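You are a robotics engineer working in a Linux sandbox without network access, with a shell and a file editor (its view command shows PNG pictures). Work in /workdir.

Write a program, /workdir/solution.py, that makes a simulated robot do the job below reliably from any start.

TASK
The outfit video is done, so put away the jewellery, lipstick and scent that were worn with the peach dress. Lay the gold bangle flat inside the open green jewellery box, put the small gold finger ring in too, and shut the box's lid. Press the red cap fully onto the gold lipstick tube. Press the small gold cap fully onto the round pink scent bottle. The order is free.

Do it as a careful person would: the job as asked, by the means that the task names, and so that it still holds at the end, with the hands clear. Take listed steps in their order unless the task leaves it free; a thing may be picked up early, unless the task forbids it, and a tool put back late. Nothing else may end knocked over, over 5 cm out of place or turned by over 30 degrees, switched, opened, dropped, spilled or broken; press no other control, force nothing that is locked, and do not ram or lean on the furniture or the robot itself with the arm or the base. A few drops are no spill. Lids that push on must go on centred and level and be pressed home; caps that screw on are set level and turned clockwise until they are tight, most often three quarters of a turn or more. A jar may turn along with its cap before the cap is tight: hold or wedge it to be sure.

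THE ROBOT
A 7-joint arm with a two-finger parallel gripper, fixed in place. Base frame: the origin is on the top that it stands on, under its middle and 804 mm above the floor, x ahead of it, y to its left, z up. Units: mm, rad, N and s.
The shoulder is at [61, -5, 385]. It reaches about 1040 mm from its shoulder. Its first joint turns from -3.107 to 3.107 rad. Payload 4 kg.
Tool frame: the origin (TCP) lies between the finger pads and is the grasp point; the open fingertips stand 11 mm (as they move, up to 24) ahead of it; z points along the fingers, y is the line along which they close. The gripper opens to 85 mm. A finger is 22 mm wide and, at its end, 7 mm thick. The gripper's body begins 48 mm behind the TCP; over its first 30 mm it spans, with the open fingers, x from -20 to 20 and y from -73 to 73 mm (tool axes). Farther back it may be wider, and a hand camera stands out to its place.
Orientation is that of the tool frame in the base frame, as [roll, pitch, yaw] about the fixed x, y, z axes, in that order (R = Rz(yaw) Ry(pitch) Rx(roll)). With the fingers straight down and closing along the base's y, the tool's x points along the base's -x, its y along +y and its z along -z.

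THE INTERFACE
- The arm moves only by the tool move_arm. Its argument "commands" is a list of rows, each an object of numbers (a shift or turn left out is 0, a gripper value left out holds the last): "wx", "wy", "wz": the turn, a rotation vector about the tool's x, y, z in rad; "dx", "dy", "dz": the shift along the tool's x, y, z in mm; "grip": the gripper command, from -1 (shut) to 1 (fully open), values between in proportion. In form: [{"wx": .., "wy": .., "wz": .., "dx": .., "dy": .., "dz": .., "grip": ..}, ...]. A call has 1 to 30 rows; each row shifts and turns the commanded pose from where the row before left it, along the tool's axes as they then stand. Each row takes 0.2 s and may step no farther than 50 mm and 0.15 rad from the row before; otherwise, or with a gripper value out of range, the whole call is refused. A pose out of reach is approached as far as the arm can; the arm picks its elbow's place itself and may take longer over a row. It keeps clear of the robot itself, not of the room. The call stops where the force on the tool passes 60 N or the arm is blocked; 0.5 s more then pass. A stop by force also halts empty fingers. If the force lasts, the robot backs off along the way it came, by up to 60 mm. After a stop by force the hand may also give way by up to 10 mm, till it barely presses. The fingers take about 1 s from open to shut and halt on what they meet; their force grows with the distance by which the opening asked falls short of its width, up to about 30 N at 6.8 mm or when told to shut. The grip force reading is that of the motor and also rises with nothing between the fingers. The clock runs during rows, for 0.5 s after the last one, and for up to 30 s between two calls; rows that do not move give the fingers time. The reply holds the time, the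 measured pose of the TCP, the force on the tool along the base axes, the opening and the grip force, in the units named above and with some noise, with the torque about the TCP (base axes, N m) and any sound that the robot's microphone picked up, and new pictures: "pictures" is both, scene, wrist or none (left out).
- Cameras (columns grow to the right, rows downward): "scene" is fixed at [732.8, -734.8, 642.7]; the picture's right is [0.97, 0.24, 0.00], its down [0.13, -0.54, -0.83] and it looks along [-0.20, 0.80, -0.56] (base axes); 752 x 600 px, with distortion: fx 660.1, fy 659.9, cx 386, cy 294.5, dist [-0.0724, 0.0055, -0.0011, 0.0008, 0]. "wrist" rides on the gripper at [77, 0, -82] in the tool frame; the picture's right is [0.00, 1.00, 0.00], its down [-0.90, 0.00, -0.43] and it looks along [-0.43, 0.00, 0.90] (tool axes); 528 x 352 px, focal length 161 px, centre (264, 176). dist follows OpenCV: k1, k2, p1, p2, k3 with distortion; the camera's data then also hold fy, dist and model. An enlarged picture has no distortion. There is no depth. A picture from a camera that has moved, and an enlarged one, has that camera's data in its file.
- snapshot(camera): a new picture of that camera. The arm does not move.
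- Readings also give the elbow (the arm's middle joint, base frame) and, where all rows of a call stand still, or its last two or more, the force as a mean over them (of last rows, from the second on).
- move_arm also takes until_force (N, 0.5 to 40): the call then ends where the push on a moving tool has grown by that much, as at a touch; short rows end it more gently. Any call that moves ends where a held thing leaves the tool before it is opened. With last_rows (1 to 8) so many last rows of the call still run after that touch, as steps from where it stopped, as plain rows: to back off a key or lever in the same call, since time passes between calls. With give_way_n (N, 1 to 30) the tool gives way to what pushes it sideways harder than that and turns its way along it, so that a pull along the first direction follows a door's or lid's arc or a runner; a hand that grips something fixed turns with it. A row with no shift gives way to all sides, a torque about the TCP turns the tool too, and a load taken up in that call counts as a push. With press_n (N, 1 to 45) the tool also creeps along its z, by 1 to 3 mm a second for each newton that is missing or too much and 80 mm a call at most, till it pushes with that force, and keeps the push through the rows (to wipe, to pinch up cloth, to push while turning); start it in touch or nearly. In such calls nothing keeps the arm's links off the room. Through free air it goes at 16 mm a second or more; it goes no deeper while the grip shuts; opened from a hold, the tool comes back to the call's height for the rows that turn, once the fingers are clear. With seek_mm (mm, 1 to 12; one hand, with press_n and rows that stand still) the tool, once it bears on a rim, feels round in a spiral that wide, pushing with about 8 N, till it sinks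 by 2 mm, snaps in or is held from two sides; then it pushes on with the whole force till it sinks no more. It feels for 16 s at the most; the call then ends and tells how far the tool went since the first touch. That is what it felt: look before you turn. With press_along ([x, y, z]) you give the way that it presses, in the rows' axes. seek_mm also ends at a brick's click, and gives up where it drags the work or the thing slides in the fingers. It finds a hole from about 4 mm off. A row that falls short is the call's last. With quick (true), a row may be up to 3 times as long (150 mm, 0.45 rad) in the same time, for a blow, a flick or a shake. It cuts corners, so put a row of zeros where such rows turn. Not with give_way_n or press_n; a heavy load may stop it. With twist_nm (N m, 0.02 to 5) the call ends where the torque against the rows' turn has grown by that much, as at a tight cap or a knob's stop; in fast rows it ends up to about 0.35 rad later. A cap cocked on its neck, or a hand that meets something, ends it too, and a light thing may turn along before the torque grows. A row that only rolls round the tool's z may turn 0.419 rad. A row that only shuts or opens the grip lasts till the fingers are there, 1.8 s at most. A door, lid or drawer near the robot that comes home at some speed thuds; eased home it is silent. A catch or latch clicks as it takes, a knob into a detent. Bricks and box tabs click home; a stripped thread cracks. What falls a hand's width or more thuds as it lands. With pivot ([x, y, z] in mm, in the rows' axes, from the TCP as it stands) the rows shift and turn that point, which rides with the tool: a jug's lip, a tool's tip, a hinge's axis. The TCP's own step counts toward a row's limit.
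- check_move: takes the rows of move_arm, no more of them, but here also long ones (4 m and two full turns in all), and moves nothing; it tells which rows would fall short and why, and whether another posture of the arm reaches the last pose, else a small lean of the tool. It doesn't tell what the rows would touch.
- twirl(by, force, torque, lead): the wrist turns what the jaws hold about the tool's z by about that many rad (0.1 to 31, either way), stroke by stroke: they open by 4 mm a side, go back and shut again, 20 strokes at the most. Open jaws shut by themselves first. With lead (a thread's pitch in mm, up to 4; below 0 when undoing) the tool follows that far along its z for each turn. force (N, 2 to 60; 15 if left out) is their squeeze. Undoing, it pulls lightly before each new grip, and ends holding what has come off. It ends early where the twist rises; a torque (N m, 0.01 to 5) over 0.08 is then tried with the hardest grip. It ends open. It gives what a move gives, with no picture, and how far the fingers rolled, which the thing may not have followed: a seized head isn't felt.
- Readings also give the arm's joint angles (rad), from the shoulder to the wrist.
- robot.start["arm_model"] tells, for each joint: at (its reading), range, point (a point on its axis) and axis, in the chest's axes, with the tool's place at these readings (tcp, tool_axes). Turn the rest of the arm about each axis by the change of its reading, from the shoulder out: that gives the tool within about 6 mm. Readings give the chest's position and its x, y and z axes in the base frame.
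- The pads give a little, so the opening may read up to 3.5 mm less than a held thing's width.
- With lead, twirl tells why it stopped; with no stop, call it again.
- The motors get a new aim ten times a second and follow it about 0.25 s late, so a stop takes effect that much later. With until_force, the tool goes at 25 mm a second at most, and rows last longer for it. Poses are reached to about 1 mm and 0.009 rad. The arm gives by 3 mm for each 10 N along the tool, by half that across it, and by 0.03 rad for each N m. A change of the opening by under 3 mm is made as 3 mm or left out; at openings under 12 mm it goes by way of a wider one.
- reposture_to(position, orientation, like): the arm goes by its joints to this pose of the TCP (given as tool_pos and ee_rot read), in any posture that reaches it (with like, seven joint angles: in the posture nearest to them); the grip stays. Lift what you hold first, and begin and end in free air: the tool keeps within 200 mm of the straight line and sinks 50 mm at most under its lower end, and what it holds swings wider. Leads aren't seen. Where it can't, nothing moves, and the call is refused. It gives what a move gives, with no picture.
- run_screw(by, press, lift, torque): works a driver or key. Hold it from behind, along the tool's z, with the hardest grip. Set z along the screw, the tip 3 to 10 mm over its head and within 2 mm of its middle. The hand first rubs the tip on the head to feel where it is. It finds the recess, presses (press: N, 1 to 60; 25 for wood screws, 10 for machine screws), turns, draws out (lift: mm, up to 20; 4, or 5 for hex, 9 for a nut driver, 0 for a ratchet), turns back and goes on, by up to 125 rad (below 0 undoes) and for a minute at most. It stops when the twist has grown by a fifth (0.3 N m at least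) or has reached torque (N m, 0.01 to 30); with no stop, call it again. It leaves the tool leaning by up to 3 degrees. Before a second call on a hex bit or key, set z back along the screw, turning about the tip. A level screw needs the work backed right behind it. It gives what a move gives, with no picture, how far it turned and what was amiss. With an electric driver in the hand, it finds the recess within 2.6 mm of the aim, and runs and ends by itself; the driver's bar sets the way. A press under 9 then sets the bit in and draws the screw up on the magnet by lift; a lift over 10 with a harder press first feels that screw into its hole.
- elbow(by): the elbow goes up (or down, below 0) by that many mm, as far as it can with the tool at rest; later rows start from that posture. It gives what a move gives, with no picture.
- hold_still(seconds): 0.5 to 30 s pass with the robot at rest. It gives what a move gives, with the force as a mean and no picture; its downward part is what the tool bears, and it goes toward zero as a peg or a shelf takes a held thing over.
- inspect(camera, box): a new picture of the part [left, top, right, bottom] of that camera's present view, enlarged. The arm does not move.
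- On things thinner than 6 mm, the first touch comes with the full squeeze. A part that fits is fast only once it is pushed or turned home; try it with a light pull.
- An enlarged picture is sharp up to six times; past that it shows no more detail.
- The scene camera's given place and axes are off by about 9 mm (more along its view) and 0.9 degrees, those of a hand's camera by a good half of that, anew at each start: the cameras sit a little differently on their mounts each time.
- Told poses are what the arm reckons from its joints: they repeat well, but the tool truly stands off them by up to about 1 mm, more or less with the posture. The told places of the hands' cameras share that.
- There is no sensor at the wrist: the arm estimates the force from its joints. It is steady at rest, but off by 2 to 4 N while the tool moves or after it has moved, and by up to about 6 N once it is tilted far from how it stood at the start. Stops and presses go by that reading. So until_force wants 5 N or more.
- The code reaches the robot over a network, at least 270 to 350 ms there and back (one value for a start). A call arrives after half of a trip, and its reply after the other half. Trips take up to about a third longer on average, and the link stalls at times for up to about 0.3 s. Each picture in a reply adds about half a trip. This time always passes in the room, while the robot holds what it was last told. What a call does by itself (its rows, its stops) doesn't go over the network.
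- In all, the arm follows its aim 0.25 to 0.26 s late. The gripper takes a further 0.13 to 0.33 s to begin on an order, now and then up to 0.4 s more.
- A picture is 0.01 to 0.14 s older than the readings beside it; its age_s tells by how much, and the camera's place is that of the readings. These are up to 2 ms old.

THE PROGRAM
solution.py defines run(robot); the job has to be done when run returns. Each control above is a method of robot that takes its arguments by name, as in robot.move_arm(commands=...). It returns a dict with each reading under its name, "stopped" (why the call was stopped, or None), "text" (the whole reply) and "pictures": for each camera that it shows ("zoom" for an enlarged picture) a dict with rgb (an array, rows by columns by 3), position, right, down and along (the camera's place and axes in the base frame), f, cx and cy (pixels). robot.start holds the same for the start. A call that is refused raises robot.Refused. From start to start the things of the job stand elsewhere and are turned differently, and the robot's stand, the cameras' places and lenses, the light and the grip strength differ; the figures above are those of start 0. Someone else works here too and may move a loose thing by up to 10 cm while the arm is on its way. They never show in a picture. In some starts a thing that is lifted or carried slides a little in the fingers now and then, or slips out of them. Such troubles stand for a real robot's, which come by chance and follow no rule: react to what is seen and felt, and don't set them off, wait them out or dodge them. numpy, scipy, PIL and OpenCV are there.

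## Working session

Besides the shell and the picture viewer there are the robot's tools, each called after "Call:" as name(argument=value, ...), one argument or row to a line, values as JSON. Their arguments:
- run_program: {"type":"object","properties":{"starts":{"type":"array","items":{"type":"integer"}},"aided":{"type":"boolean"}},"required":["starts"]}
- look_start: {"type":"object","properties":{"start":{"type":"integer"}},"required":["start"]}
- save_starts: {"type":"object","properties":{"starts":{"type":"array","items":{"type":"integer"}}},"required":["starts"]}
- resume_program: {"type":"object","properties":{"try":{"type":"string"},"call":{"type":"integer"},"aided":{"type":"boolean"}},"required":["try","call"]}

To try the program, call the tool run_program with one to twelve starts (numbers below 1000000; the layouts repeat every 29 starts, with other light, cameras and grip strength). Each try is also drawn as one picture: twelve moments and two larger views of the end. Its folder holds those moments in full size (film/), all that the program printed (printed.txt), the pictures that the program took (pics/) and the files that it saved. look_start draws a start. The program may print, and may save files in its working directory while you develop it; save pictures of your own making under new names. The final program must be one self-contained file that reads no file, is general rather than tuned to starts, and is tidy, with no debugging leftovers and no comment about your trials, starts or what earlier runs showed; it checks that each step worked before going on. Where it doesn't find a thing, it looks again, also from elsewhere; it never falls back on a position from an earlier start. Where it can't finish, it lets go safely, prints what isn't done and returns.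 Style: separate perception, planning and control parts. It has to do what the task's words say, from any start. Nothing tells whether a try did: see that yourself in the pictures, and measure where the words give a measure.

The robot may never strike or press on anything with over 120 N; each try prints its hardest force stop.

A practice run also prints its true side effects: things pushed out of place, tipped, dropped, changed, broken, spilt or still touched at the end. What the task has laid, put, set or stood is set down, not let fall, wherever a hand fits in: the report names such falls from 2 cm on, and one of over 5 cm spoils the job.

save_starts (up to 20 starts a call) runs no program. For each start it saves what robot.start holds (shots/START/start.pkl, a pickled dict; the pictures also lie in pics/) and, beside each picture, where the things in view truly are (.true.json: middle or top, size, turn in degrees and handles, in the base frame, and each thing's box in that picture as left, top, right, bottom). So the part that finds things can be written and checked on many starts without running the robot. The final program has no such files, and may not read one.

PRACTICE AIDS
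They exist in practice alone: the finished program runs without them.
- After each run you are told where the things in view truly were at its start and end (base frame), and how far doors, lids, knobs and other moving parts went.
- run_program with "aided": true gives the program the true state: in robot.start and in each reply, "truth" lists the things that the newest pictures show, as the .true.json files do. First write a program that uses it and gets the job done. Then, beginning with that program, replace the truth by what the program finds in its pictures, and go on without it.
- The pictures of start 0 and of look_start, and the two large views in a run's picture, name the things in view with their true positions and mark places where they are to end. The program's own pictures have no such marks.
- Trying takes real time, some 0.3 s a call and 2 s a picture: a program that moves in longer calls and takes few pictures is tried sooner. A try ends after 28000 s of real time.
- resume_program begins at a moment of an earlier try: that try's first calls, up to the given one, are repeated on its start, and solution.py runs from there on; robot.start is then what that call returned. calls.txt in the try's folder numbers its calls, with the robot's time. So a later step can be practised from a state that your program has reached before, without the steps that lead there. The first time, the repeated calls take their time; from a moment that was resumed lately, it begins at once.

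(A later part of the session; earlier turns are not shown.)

```bash
cd /workdir && awk '/#402 REL/{p=1} /put_back #486/{p=0} p' runs/028_start124/log.txt | cut -c1-230 | head -130; cat src/f_control.py
```

```text
   #402 REL red cap [-6.49 -0.02 20.27] believed [-6.14 -0.11 19.87] tilt 0 SLID
   #402 t 733.4 rows 3   [950.2, 89.0, 105.7] [3.14, -0.698, 0.253] f [-0.1, -0.9, 0.3] w 19.2 q [-0.   1.4 -0.3  0.6  0.2  0.5  0.2]  
   #403 fit red cap 1 sup 1.00 [-18.46   0.3   35.29] moved [ 1.48  0.51 -1.82] rot [0.04 0.08 0.04]  INHAND
   #404 t 735.0 rows 1   [949.6, 89.2, 88.9] [3.14, -0.698, 0.253] f [0.2, -1.2, -0.5] w 19.2 q [-0.   1.4 -0.3  0.6  0.2  0.4  0.2]  
   #405 t 736.0 rows 1   [948.3, 88.4, 86.8] [3.14, -0.698, 0.253] f [0.5, -0.9, 0.3] w 19.2 q [-0.   1.4 -0.3  0.6  0.2  0.4  0.2]  
   #406 t 737.0 rows 1   [948.2, 88.7, 86.6] [3.14, -0.698, 0.253] f [0.5, -0.8, 0.2] w 19.2 q [-0.   1.4 -0.3  0.6  0.2  0.4  0.2]  
   #407 t 738.0 rows 1   [949.4, 88.0, 87.0] [3.14, -0.698, 0.251] f [0.2, -0.7, -0.1] w 19.2 q [-0.   1.4 -0.3  0.6  0.2  0.4  0.2]  
   #408 t 739.0 rows 1   [949.3, 89.1, 87.3] [3.14, -0.698, 0.253] f [0.3, -1.1, 0.2] w 19.2 q [-0.   1.4 -0.3  0.6  0.2  0.4  0.2]  
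> press #408 cpu 78
   #409 t 740.0 rows 1   [948.4, 88.9, 85.9] [3.14, -0.7, 0.253] f [0.8, -0.8, 0.6] w 19.2 q [-0.   1.4 -0.3  0.6  0.2  0.4  0.2]  
   #410 t 741.0 rows 1   [949.1, 88.8, 84.4] [3.14, -0.698, 0.253] f [0.4, -1.1, 1.0] w 19.2 q [-0.   1.4 -0.3  0.6  0.2  0.4  0.2]  
   #411 t 742.0 rows 1   [949.3, 88.5, 84.4] [3.14, -0.7, 0.252] f [0.3, -1.0, 1.9] w 19.2 q [-0.   1.4 -0.3  0.6  0.2  0.4  0.2]  
   #412 t 743.0 rows 1   [949.2, 88.4, 84.3] [3.14, -0.702, 0.251] f [0.3, -0.7, 3.4] w 19.2 q [-0.   1.4 -0.3  0.6  0.2  0.4  0.2]  
   #413 t 744.0 rows 1   [949.0, 88.7, 84.3] [3.138, -0.698, 0.26] f [1.1, -1.4, 4.4] w 19.2 q [-0.   1.4 -0.3  0.6  0.2  0.4  0.2]  
   #414 t 745.0 rows 1   [949.8, 88.7, 84.3] [-3.137, -0.695, 0.246] f [0.0, -1.5, 6.1] w 19.2 q [-0.   1.4 -0.3  0.6  0.1  0.5  0.2]  
   #415 t 746.0 rows 1   [949.8, 88.7, 84.3] [3.138, -0.702, 0.257] f [0.0, -1.2, 7.4] w 19.2 q [-0.   1.4 -0.3  0.6  0.2  0.4  0.2]  
< press rim
   #416 t 747.0 rows 1   [947.3, 89.0, 84.6] [3.136, -0.693, 0.258] f [1.6, -1.1, 1.4] w 19.2 q [-0.   1.4 -0.3  0.6  0.2  0.4  0.2]  
   #417 t 748.2 rows 1   [949.6, 88.5, 86.9] [3.138, -0.7, 0.257] f [0.4, -1.1, -0.5] w 19.2 q [-0.   1.4 -0.3  0.6  0.2  0.4  0.2]  
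> press #417 cpu 78
   #418 t 749.2 rows 1   [949.6, 88.4, 85.7] [3.138, -0.7, 0.257] f [0.4, -1.2, 0.1] w 19.2 q [-0.   1.4 -0.3  0.6  0.2  0.4  0.2]  
   #419 t 750.3 rows 1   [949.9, 89.5, 84.3] [-3.14, -0.693, 0.248] f [0.5, -1.5, 1.4] w 19.2 q [-0.   1.4 -0.3  0.6  0.1  0.5  0.2]  
   #420 t 751.3 rows 1   [949.6, 89.0, 84.4] [-3.136, -0.703, 0.244] f [0.1, -0.7, 2.7] w 19.2 q [-0.   1.4 -0.3  0.6  0.1  0.4  0.2]  
   #421 t 752.3 rows 1   [950.1, 89.2, 84.3] [3.137, -0.698, 0.26] f [-0.8, -0.8, 4.6] w 19.2 q [-0.   1.4 -0.3  0.6  0.2  0.4  0.2]  
   #422 t 753.3 rows 1   [949.7, 88.8, 84.3] [3.136, -0.703, 0.251] f [0.7, -0.4, 5.3] w 19.2 q [-0.   1.4 -0.3  0.6  0.2  0.4  0.2]  
   #423 t 754.4 rows 1   [950.2, 88.5, 84.2] [-3.142, -0.696, 0.254] f [-0.1, -0.6, 6.6] w 19.2 q [-0.   1.4 -0.3  0.6  0.1  0.5  0.2]  
< press rim
   #424 t 756.1 rows 1   [948.9, 88.5, 86.3] [3.142, -0.689, 0.256] f [0.6, -0.7, -0.6] w 19.2 q [-0.   1.4 -0.3  0.6  0.1  0.5  0.2]  
   #425 t 757.9 rows 1   [948.1, 88.8, 86.6] [-3.14, -0.698, 0.246] f [0.9, -0.7, 0.2] w 19.2 q [-0.   1.4 -0.3  0.6  0.1  0.4  0.2]  
> press #425 cpu 78
   #426 t 758.9 rows 1   [948.0, 88.8, 84.5] [-3.14, -0.7, 0.255] f [0.4, -0.6, 1.3] w 19.2 q [-0.   1.4 -0.3  0.6  0.1  0.4  0.2]  
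   #427 t 759.9 rows 1   [949.1, 88.2, 84.5] [3.134, -0.7, 0.254] f [0.4, -0.5, 3.0] w 19.2 q [-0.   1.4 -0.3  0.6  0.2  0.4  0.2]  
   #428 t 760.8 rows 1   [948.2, 88.3, 84.3] [3.136, -0.702, 0.253] f [0.9, -0.6, 4.0] w 19.2 q [-0.   1.4 -0.3  0.6  0.2  0.4  0.2]  
   #429 t 761.9 rows 1   [948.7, 88.4, 84.3] [3.141, -0.697, 0.257] f [0.8, -0.8, 5.3] w 19.2 q [-0.   1.4 -0.3  0.6  0.1  0.4  0.2]  
   #430 t 763.0 rows 1   [948.5, 88.1, 84.3] [3.14, -0.698, 0.25] f [0.8, -0.2, 5.9] w 19.2 q [-0.   1.4 -0.3  0.6  0.1  0.4  0.2]  
   #431 t 764.0 rows 1   [948.8, 88.2, 84.2] [3.138, -0.7, 0.25] f [0.5, -0.6, 7.4] w 19.2 q [-0.   1.4 -0.3  0.6  0.1  0.4  0.2]  
< press rim
   #432 t 764.9 rows 1   [946.8, 88.4, 85.1] [-3.136, -0.691, 0.253] f [2.3, -0.6, 1.4] w 19.2 q [-0.   1.4 -0.3  0.6  0.1  0.5  0.2]  
   #433 t 766.1 rows 1   [948.3, 89.6, 86.8] [3.138, -0.7, 0.251] f [0.7, -0.7, 0.0] w 19.2 q [-0.   1.4 -0.3  0.6  0.1  0.4  0.2]  
   #434 t 767.1 rows 1   [948.3, 89.6, 86.9] [3.138, -0.7, 0.251] f [0.8, -0.6, -0.2] w 19.2 q [-0.   1.4 -0.3  0.6  0.1  0.4  0.2]  
   #435 t 768.1 rows 1   [948.8, 88.8, 87.7] [3.136, -0.691, 0.26] f [0.5, -0.4, 0.2] w 19.2 q [-0.   1.4 -0.3  0.6  0.1  0.5  0.2]  
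   #436 t 769.1 rows 1   [949.3, 89.3, 87.6] [3.139, -0.7, 0.258] f [0.3, -1.1, 0.9] w 19.2 q [-0.   1.4 -0.3  0.6  0.1  0.4  0.2]  
   #437 t 770.1 rows 1   [949.1, 89.7, 87.5] [3.138, -0.7, 0.251] f [0.6, -1.0, 0.9] w 19.2 q [-0.   1.4 -0.3  0.6  0.1  0.4  0.2]  
> press #437 cpu 78
   #438 t 771.9 rows 1   [948.2, 88.6, 85.9] [-3.133, -0.698, 0.243] f [1.1, -0.7, 0.9] w 19.2 q [-0.   1.4 -0.3  0.6  0.1  0.4  0.2]  
   #439 t 772.9 rows 1   [948.4, 89.9, 84.4] [3.138, -0.7, 0.258] f [1.1, -1.0, 1.2] w 19.2 q [-0.   1.4 -0.3  0.6  0.1  0.4  0.2]  
   #440 t 773.9 rows 1   [949.2, 88.9, 84.3] [3.138, -0.702, 0.251] f [0.4, -0.2, 2.7] w 19.2 q [-0.   1.4 -0.3  0.6  0.1  0.4  0.2]  
   #441 t 774.9 rows 1   [949.4, 89.6, 84.3] [3.133, -0.695, 0.253] f [0.6, -0.8, 4.5] w 19.2 q [-0.   1.4 -0.3  0.6  0.1  0.4  0.2]  
   #442 t 775.9 rows 1   [949.0, 89.5, 84.3] [-3.141, -0.698, 0.255] f [1.2, -0.9, 4.7] w 19.2 q [-0.   1.4 -0.3  0.6  0.1  0.4  0.2]  
   #443 t 776.9 rows 1   [949.0, 89.2, 84.2] [3.142, -0.701, 0.255] f [1.1, -0.7, 6.2] w 19.2 q [-0.   1.4 -0.3  0.6  0.1  0.4  0.2]  
   #444 t 777.8 rows 1   [949.6, 88.8, 84.1] [3.142, -0.701, 0.255] f [-0.7, -1.2, 8.1] w 19.2 q [-0.   1.4 -0.3  0.6  0.1  0.4  0.2]  
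< press rim
   #445 t 778.8 rows 1   [947.5, 89.5, 85.0] [-3.14, -0.694, 0.255] f [2.2, -0.7, 2.0] w 19.2 q [-0.   1.4 -0.3  0.6  0.1  0.4  0.2]  
   #446 t 780.0 rows 1   [948.6, 88.0, 86.5] [-3.14, -0.693, 0.246] f [0.6, -0.5, -0.2] w 19.2 q [-0.   1.4 -0.3  0.6  0.1  0.5  0.2]  
   #447 t 781.0 rows 1   [949.1, 87.8, 88.3] [3.135, -0.705, 0.253] f [0.2, -0.7, -0.6] w 19.2 q [-0.   1.4 -0.3  0.6  0.1  0.4  0.2]  
> press #447 cpu 78
   #448 t 782.0 rows 1   [949.3, 88.5, 86.0] [-3.14, -0.695, 0.255] f [0.6, -0.8, 0.9] w 19.2 q [-0.   1.4 -0.3  0.6  0.1  0.5  0.2]  
   #449 t 783.1 rows 1   [948.7, 87.8, 84.5] [-3.141, -0.696, 0.248] f [1.0, -0.7, 1.2] w 19.2 q [-0.   1.4 -0.3  0.6  0.1  0.4  0.2]  
   #450 t 784.2 rows 1   [949.8, 88.3, 84.5] [3.141, -0.698, 0.257] f [0.1, -1.2, 2.5] w 19.2 q [-0.   1.4 -0.3  0.6  0.1  0.5  0.2]  
   #451 t 785.2 rows 1   [949.5, 87.8, 84.3] [3.133, -0.703, 0.255] f [-0.2, -1.1, 3.8] w 19.2 q [-0.   1.4 -0.3  0.6  0.1  0.4  0.2]  
   #452 t 786.2 rows 1   [949.7, 87.8, 84.2] [-3.141, -0.7, 0.248] f [0.0, -1.6, 5.3] w 19.2 q [-0.   1.4 -0.3  0.6  0.1  0.4  0.2]  
   #453 t 787.2 rows 1   [949.5, 87.9, 84.2] [3.14, -0.7, 0.258] f [0.3, -1.3, 5.7] w 19.2 q [-0.   1.4 -0.3  0.6  0.1  0.4  0.2]  
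   #454 t 788.2 rows 1   [949.9, 88.1, 84.1] [3.14, -0.701, 0.258] f [-0.3, -1.2, 7.0] w 19.2 q [-0.   1.4 -0.3  0.6  0.1  0.4  0.2]  
< press rim
   #455 t 789.2 rows 1   [947.7, 88.2, 85.0] [3.14, -0.693, 0.258] f [2.2, -1.3, 2.0] w 19.2 q [-0.   1.4 -0.3  0.6  0.1  0.4  0.2]  
   #456 t 790.2 rows 1   [949.6, 89.0, 85.9] [3.138, -0.691, 0.249] f [0.7, -1.6, 0.2] w 19.2 q [-0.   1.4 -0.3  0.6  0.1  0.5  0.2]  
   #457 t 791.2 rows 1   [950.6, 88.4, 88.2] [3.141, -0.701, 0.248] f [0.7, -1.0, 0.3] w 19.2 q [-0.   1.4 -0.3  0.6  0.1  0.4  0.2]  
   #458 t 792.2 rows 1   [950.6, 89.4, 87.8] [-3.142, -0.702, 0.256] f [1.4, -1.1, 0.7] w 19.2 q [-0.   1.4 -0.3  0.6  0.1  0.4  0.2]  
   #459 t 793.2 rows 1   [950.8, 89.5, 86.7] [3.138, -0.693, 0.258] f [1.6, -0.8, 0.9] w 19.2 q [-0.   1.4 -0.3  0.6  0.1  0.5  0.2]  
   #460 t 794.2 rows 1   [949.7, 88.7, 87.4] [3.14, -0.702, 0.248] f [1.3, 0.0, 0.7] w 19.2 q [-0.   1.4 -0.3  0.6  0.1  0.4  0.2]  
> press #460 cpu 78
   #461 t 795.2 rows 1   [950.3, 89.5, 85.1] [3.14, -0.693, 0.255] f [0.9, -0.9, 1.4] w 19.2 q [-0.   1.4 -0.3  0.6  0.1  0.5  0.2]  
   #462 t 796.2 rows 1   [950.6, 88.2, 84.3] [-3.14, -0.702, 0.253] f [0.7, -0.8, 1.6] w 19.2 q [-0.   1.4 -0.3  0.6  0.1  0.4  0.2]  
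   #463 t 797.2 rows 1   [950.9, 88.7, 84.3] [3.138, -0.696, 0.255] f [0.3, -1.6, 4.0] w 19.2 q [-0.   1.4 -0.3  0.6  0.1  0.5  0.2]  
   #464 t 798.2 rows 1   [950.5, 88.9, 84.4] [3.138, -0.698, 0.257] f [1.0, -1.4, 4.4] w 19.2 q [-0.   1.4 -0.3  0.6  0.1  0.5  0.2]  
   #465 t 799.2 rows 1   [950.6, 89.1, 84.4] [3.134, -0.703, 0.25] f [0.6, -1.2, 6.1] w 19.2 q [-0.   1.4 -0.3  0.6  0.1  0.4  0.2]  
   #466 t 800.2 rows 1   [950.7, 88.9, 84.3] [-3.136, -0.7, 0.248] f [0.9, -1.2, 6.3] w 19.2 q [-0.   1.4 -0.3  0.6  0.1  0.4  0.2]  
   #467 t 801.2 rows 1   [951.5, 89.3, 84.2] [-3.14, -0.701, 0.25] f [0.0, -1.9, 7.4] w 19.2 q [-0.   1.4 -0.3  0.6  0.1  0.4  0.2]  
   #468 t 802.3 rows 1   [951.0, 89.5, 84.1] [3.135, -0.696, 0.255] f [1.6, -1.5, 8.5] w 19.2 q [-0.   1.4 -0.3  0.6  0.1  0.4  0.2]  
< press rim
   #469 t 803.3 rows 1   [948.6, 89.1, 84.6] [3.137, -0.689, 0.255] f [2.4, -1.5, 2.2] w 19.2 q [-0.   1.4 -0.3  0.6  0.1  0.5  0.2]  
   #470 t 804.3 rows 1   [945.9, 89.3, 84.1] [3.138, -0.696, 0.255] f [1.9, -0.4, 0.6] w 19.2 q [-0.   1.4 -0.3  0.6  0.1  0.4  0.2]  
   #471 TRUTH red lipstick [955.0, 91.0, 32.0] (#470) -> [957.0, 91.0, 32.0] tilt 0
   #471 t 805.2 rows 1   [948.3, 87.9, 88.2] [3.138, -0.698, 0.253] f [1.1, 0.1, -0.4] w 19.2 q [-0.   1.4 -0.3  0.6  0.1  0.4  0.2]  
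   #472 t 806.5 rows 1   [947.0, 88.0, 87.6] [-3.135, -0.695, 0.246] f [1.0, -0.3, 0.3] w 19.2 q [-0.   1.4 -0.3  0.6  0.1  0.4  0.2]  
   #473 t 807.6 rows 1   [947.4, 88.9, 87.1] [3.14, -0.705, 0.262] f [1.0, -0.5, 0.3] w 19.2 q [-0.   1.4 -0.3  0.6  0.1  0.4  0.2]  
   #474 t 808.6 rows 1   [947.3, 87.4, 87.3] [3.138, -0.696, 0.253] f [0.6, 0.3, 0.8] w 19.2 q [-0.   1.4 -0.3  0.6  0.1  0.4  0.2]  
   #475 t 809.6 rows 1   [947.8, 88.9, 87.5] [3.138, -0.696, 0.253] f [0.4, -0.7, 0.8] w 19.2 q [-0.   1.4 -0.3  0.6  0.1  0.4  0.2]  
> press #475 cpu 78
   #476 t 810.6 rows 1   [947.0, 88.2, 85.9] [3.138, -0.696, 0.253] f [0.9, -0.9, 0.7] w 19.2 q [-0.   1.4 -0.3  0.6  0.1  0.4  0.2]  
   #477 t 811.6 rows 1   [947.2, 88.4, 84.6] [3.138, -0.698, 0.253] f [1.3, -0.5, 1.6] w 19.2 q [-0.   1.4 -0.3  0.6  0.1  0.4  0.2]  
   #478 t 812.6 rows 1   [948.3, 88.2, 84.4] [-3.137, -0.698, 0.246] f [0.8, -0.9, 3.5] w 19.2 q [-0.   1.4 -0.3  0.6  0.1  0.4  0.2]  
   #479 t 813.6 rows 1   [947.9, 88.4, 84.2] [3.138, -0.705, 0.262] f [1.0, -0.5, 4.4] w 19.2 q [-0.   1.4 -0.3  0.6  0.1  0.4  0.2]  
   #480 t 814.6 rows 1   [948.1, 88.4, 84.2] [3.136, -0.702, 0.253] f [1.1, -0.4, 5.1] w 19.2 q [-0.   1.4 -0.3  0.6  0.1  0.4  0.2]  
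   #481 t 815.6 rows 1   [948.0, 88.2, 84.2] [-3.138, -0.702, 0.248] f [1.5, -0.7, 6.2] w 19.2 q [-0.   1.4 -0.3  0.6  0.1  0.4  0.2]  
   #482 t 816.6 rows 1   [948.3, 88.4, 84.2] [3.14, -0.696, 0.25] f [1.2, -0.4, 7.8] w 19.2 q [-0.   1.4 -0.3  0.6  0.1  0.4  0.2]  
   #483 t 817.6 rows 1   [947.7, 88.2, 84.3] [3.138, -0.701, 0.25] f [2.2, -0.6, 8.7] w 19.2 q [-0.   1.4 -0.3  0.6  0.1  0.4  0.2]  
< press rim
   #484 t 818.6 rows 1   [945.3, 88.1, 85.1] [3.136, -0.695, 0.26] f [3.3, -0.8, 2.4] w 19.2 q [-0.   1.4 -0.3  0.6  0.1  0.4  0.2]  
   #485 t 819.9 rows 2   [949.0, 89.1, 102.9] [3.138, -0.688, 0.26] f [0.7, -1.0, 0.2] w 19.2 q [-0.   1.4 -0.3  0.6  0.1  0.5  0.2]  
   #486 t 821.1 rows 1   [950.8, 89.5, 107.3] [-3.142, -0.703, 0.258] f [0.7, -0.6, -1.2] w 19.2 q [-0.   1.4 -0.3  0.6  0.1  0.5  0.2]  
< put_on SETBACK the red cap catches on the rim
< cap SETBACK the red cap catches on the rim
> withdraw #486 cpu 78
# ======================================================================================
# Control
# ======================================================================================

TOUCH = 7.0               # the least push that the arm's force reading tells from its own errors
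SEATING_PRESS = 12.0      # on a cap that has snapped
PRESS_LIMIT = 38.0


class Arm:
    """Moves the tool. Every move is reckoned from the pose last measured."""

    def __init__(self, robot):
        self.robot = robot
        self.reading = robot.start

    @property
    def pose(self):
        return tool_pose(self.reading)

    @property
    def twist(self):
        """The hand's twist, counted past a half turn the way that the wrist is wound."""
        joints = self.reading["joint angles"]
        wound = joints[4] + joints[6]
        twist = twist_of(self.pose)
        return twist - 2 * np.pi * np.sign(twist) if abs(twist) > 2 and twist * wound < 0 else twist

    @property
    def opening(self):
        return self.reading["grip_width"]

    @property
    def push(self):
        """The force with which things push the tool up."""
        return self.reading["ft_force"][2]

    @property
    def sound(self):
        return str(self.reading.get("heard") or "")

    def follow(self, poses, step=45.0, **options):
        """Go through the poses in turn; tells why the arm stopped early, or None."""
        rows, last = [], self.pose
        for pose in poses:
            for point in between(last, pose, step):
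                shift, swing = last.local(point.p), Rotation.from_matrix(last.R.T @ point.R).as_rotvec()
                rows.append(dict(zip(("dx", "dy", "dz", "wx", "wy", "wz"), map(float, (*shift, *swing)))))
                last = point
        for first in range(0, len(rows), 30):
            self.reading = self.robot.move_arm(commands=rows[first:first + 30], **options)
            if self.reading["stopped"]:
                return self.reading["stopped"]
        return None

    def go(self, poses, step=45.0):
        """Go through poses in free air."""
        stopped = self.follow(poses, step)
        if not stopped and 3 < np.linalg.norm(self.pose.p - poses[-1].p) < 40:
            stopped = self.follow(poses[-1:], step)
        if stopped:
            raise Setback(f"the arm {stopped}")
        if np.linalg.norm(self.pose.p - poses[-1].p) > 12:
            raise Setback("the arm fell short")

    def rise(self, by):
        if by > 0.5:
            self.follow([self.pose.shifted(UP * by)], 20)

    def settle(self, goal, tolerance, tries=5):
        """Correct the tool's place until it is level with the goal to within the tolerance."""
        for _ in range(tries):
            if flat_distance(self.pose.p, goal.p) < tolerance and abs(self.pose.p[2] - goal.p[2]) < 1.2 \
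                    and angle_between(self.pose.R, goal.R) < 0.012:
                break
            self.go([goal])

    def feel(self, goal, step=5.0):
        """Go toward a pose until something is touched; tells whether it was."""
        return self.follow([goal], step, until_force=TOUCH) is not None

    def unwind(self):
        """Go high up and into the posture that the planning takes for granted: elbow up, wrist not flipped."""
        joints = self.reading["joint angles"]
        if abs(joints[2]) < 0.5 and abs(joints[4]) < 0.7 and joints[5] > 0:
            return
        self.follow([self.pose.shifted(UP * max(0, 340 - self.pose.p[2]))])
        angle = float(np.clip(azimuth(self.pose.p), -0.4, 1.3))
        with suppress(self.robot.Refused):
            self.reading = self.robot.reposture_to(position=table_place(EASY_DISTANCE, angle, 360).tolist(),
                                                   orientation=[np.pi, 0.0, angle],
                                                   like=[angle, 0.45, 0.0, 1.45, 0.0, 1.25, 0.0])

    def grip(self, opening):
        self.reading = self.robot.move_arm(commands=[{"grip": float(np.clip(opening / 42.5 - 1, -1, 1))}])

    def step_down(self, line, depth):
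        """Move the aim down by `depth`, and sideways back onto the upright line through a pose."""
        pose = self.pose
        shift = np.append(np.clip(line.p[:2] - pose.p[:2], -1.5, 1.5), -depth)
        return self.follow([Pose(pose.p + shift, line.R)])

    def press(self, line, rim, home):
        """Push down along an upright line; `rim` and `home` are the tool's heights with the cap at those places.

        Tells how it ended: "home" at a snap, "rim" where the cap caught on the rim, or "stuck".
        """
        idle, outcome = self.push, "stuck"
        for _ in range(50):
            z, force = self.pose.p[2], self.push - idle
            if "snap" in self.sound:
                outcome = "home"
            if force > TOUCH and z > rim - 3:
                return "rim"
            if force > (SEATING_PRESS if outcome == "home" else PRESS_LIMIT) or z < home - 5:
                break
            if self.step_down(line, 1.6 if z > rim - 3 or z < home + 4 else 3.0):
                break
        self.rise(0.3 * max(0, self.push - idle - 3))
        return outcome
```

```bash
cd /workdir && cat dev/debug.py | head -100; ls runs/028_start124 | grep -E "^o(27[0-9]|28[0-9]|3[0-9][0-9]|40[0-9])" | tr '\n' ' '
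```

```text
# ---------------- dev only ----------------
import time as _time, traceback as _tb, pickle as _pk
_T0=_time.process_time()
_STATE={'n':0,'truth':{}}
_TN={BANGLE:'bangle',RING:'ring',BOX:'jewellery box',LIPSTICK:'red lipstick',RED_CAP:'red lipstick cap',BOTTLE:'rose scent bottle',GOLD_CAP:'rose scent cap'}
_LOG=open('log.txt','w')
def _log(*a): _LOG.write(' '.join(str(x) for x in a)+'\n'); _LOG.flush()
np.set_printoptions(precision=2,suppress=True,linewidth=200)
class _Spy:
    def __init__(s,r): s.r=r; s.start=r.start; s.Refused=r.Refused
    def __getattr__(s,k):
        f=getattr(s.r,k)
        def g(**kw):
            r=f(**kw); _STATE['n']+=1
            for t in r.get('truth') or []:
                if 'centre' in t and t['name'] in _TN.values():
                    o=_STATE['truth'].get(t['name'])
                    if o and not (_STATE.get('job') and _STATE['job'].held and _TN[_STATE['job'].held.name]==t['name']) and (np.linalg.norm(np.subtract(o[0]['centre'],t['centre']))>2.5 or abs(o[0].get('tilt',0)-t.get('tilt',0))>3): _log('   #%d TRUTH'%_STATE['n'],t['name'],o[0]['centre'],'(#%d)'%o[1],'->',t['centre'],'tilt',t.get('tilt'))
                    _STATE['truth'][t['name']]=(t,_STATE['n'])
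            job=_STATE.get('job')
            if job and job.held and 'tool_pos' in r:
                e=_STATE['truth'].get(_TN[job.held.name])
                if e and e[1]==_STATE['n']:
                    rel=tool_pose(r).local(e[0]['centre']); o=_STATE.get('rel')
                    if o is None or o[0]!=len(job.vacated) or np.linalg.norm(rel-o[1])>1.8: _log('   #%d REL'%_STATE['n'],job.held.name,rel,'believed',job.load(ORIGIN).middle,'tilt',e[0].get('tilt'),'' if o is None or o[0]!=len(job.vacated) else 'SLID'); _STATE['rel']=(len(job.vacated),rel)
            if k in('move_arm','elbow','reposture_to','hold_still'):
                c=kw.get('commands',[{}]); _log('   #%d'%_STATE['n'],'t',r['time'],'rows',len(c) if k=='move_arm' else k,'g=%.2f'%c[0]['grip'] if 'grip' in c[0] else '', 'F' if 'until_force' in kw else '',r['tool_pos'],r['ee_rot'],'f',r['ft_force'],'w',r['grip_width'],'q',np.round(r['joint angles'],1),r.get('heard') or '',(r['stopped'] or '')[:200])
            return r
        return g
def _err(t):
    e=_STATE['truth'].get(_TN[t.name])
    if not e or e[1]<_STATE['n']-1: return ''
    c=np.array(e[0]['centre']); m=t.pose.apply(UP*25) if t.name==BOX else t.middle
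    return 'ERR %s tilt %s'%(m-c,e[0].get('tilt'))
def _overlay(view,t,tag,screens=()):
    im=view.rgb.copy(); o=trace(view,t,2.5,screens)
    if o:
        px=view.project(t.points()); pts=px[o.ends[:,0]]*(1-o.along[:,None])+px[o.ends[:,1]]*o.along[:,None]
        for p,s in zip(pts[::2],o.seen[::2]): cv2.circle(im,tuple(np.round(p*16).astype(int).tolist()),8,(0,255,0) if s else (0,0,255),-1,cv2.LINE_AA,4)
    cv2.imwrite('o%03d_%s.jpg'%(_STATE['n'],tag.replace(' ','')),im[:,:,::-1])
_fit=fit
def fit(views,thing,*a,**k):
    r=_fit(views,thing,*a,**k); inhand=np.linalg.norm(views[-1].pose.p)<130
    _log('   #%d fit'%_STATE['n'],thing.name,len(views),'sup %.2f'%r.support,r.thing.pose.p,'moved',r.thing.middle-thing.middle,'rot',np.degrees(Rotation.from_matrix(r.thing.pose.R@thing.pose.R.T).as_rotvec()),'lid %.1f'%np.degrees(r.thing.lid) if thing.name==BOX else '','INHAND' if inhand else _err(r.thing))
    _overlay(views[-1],r.thing,thing.name,a[2] if len(a)>2 else ()); return r
_interpret=interpret
def interpret(views,*a):
    global fit
    f=fit; fit=_fit
    try: t=_interpret(views,*a)
    finally: fit=f
    _pk.dump(([(v.rgb,v.pose.p,v.pose.R,v.f,v.centre) for v in views],a[0],a[1][0].name,[(g.pose.p,g.pose.R) for g in a[1]],[(g.name,g.pose.p,g.pose.R,g.lid) for g in a[2]],_STATE['truth'].get(_TN[a[1][0].name])),open('i%03d.pkl'%_STATE['n'],'wb'))
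    _log('   #%d interpret'%_STATE['n'],t and (t.middle,'axis',t.axis,_err(t)))
    if t: _overlay(views[-1],t,'i'+t.name)
    return t
_detect=detect
def detect(view,colours,guesses,*a,**k):
    r=_detect(view,colours,guesses,*a,**k); _log('   #%d detect'%_STATE['n'],guesses[0].name,[(round(s,2),t.middle.round().tolist()) for s,t in r]); return r
_displaced=displaced
def displaced(view,thing,others):
    colours, scale = unexplained(view, others), view.f / view.depth(thing.middle)
    (here,near),(there,moved)=(match(view, colours, thing, int(reach * scale)) for reach in (12, 115))
    r=_displaced(view,thing,others)
    _log('   #%d watch'%_STATE['n'],thing.name,'here %.2f off %.0f there %.2f off %.0f'%(here,flat_distance(near.middle,thing.middle),there,flat_distance(moved.middle,thing.middle)),'ALARM %s'%moved.middle if r else ''); return r
_sm=solve_mount
def solve_mount(*a):
    r=_sm(*a); _log('mount',r[0].p,np.degrees(Rotation.from_matrix(r[0].R).as_rotvec()),r[1],r[2]); return r
def _wrap(cls,name):
    f=getattr(cls,name)
    def g(self,*a,**k):
        if isinstance(self,Job): _STATE['job']=self
        _log('>',name,*[x for x in a if isinstance(x,str)],'#%d cpu %.0f'%(_STATE['n'],_time.process_time()-_T0))
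        try: r=f(self,*a,**k)
        except Setback as e: _log('<',name,'SETBACK',e); raise
        except Exception: _log('<',name,'CRASH',_tb.format_exc()); raise
        if isinstance(r,str): _log('<',name,r)
        return r
    setattr(cls,name,g)
for _n in ['locate','search','measure','calibrate','take','set_down','stow','shut_lid','cap','stand_up','put_back','put_on','seated','push_home','lay_again','sees_in_place','draw_out','bring','is_stowed','get_bearings','withdraw']: _wrap(Job,_n)
_wrap(Arm,'press')
def _wrapf(name):
    f=globals()[name]
    def g(*a,**k):
        r=f(*a,**k); vs=(r or ()) if name=='plan_transfer' else (r[1] or ())
        for v in vs if len(a)<4 or name=='plan_transfer' else (): _log('   plan',name,v.pose.p,'twist %.2f tilt %.0f span %.0f'%(twist_of(v.pose),np.degrees(np.arccos(min(1,-v.pose.R[2,2]))),np.linalg.norm(wrist_of(v.pose)-SHOULDER)),'cost %.2f'%r[0] if name!='plan_transfer' else '')
        return r
    globals()[name]=g
_wrapf('plan_transfer'); _wrapf('plan_righting')
_run=run
def run(robot):
    try: _run(_Spy(robot))
    except Exception: _log(_tb.format_exc()); print(_tb.format_exc()[-600:])
    _log('END #%d cpu %.0f'%(_STATE['n'],_time.process_time()-_T0))
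o274_iredcap.jpg o282_iredcap.jpg o288_iredcap.jpg o301_iredcap.jpg o309_iredcap.jpg o315_redcap.jpg o319_redcap.jpg o324_redcap.jpg o334_iredcap.jpg o340_iredcap.jpg o346_redcap.jpg o349_redcap.jpg o353_redcap.jpg o365_iredcap.jpg o371_iredcap.jpg o376_lipstick.jpg o381_lipstick.jpg o388_redcap.jpg o391_redcap.jpg o395_redcap.jpg o400_lipstick.jpg o401_redcap.jpg o403_redcap.jpg 
```

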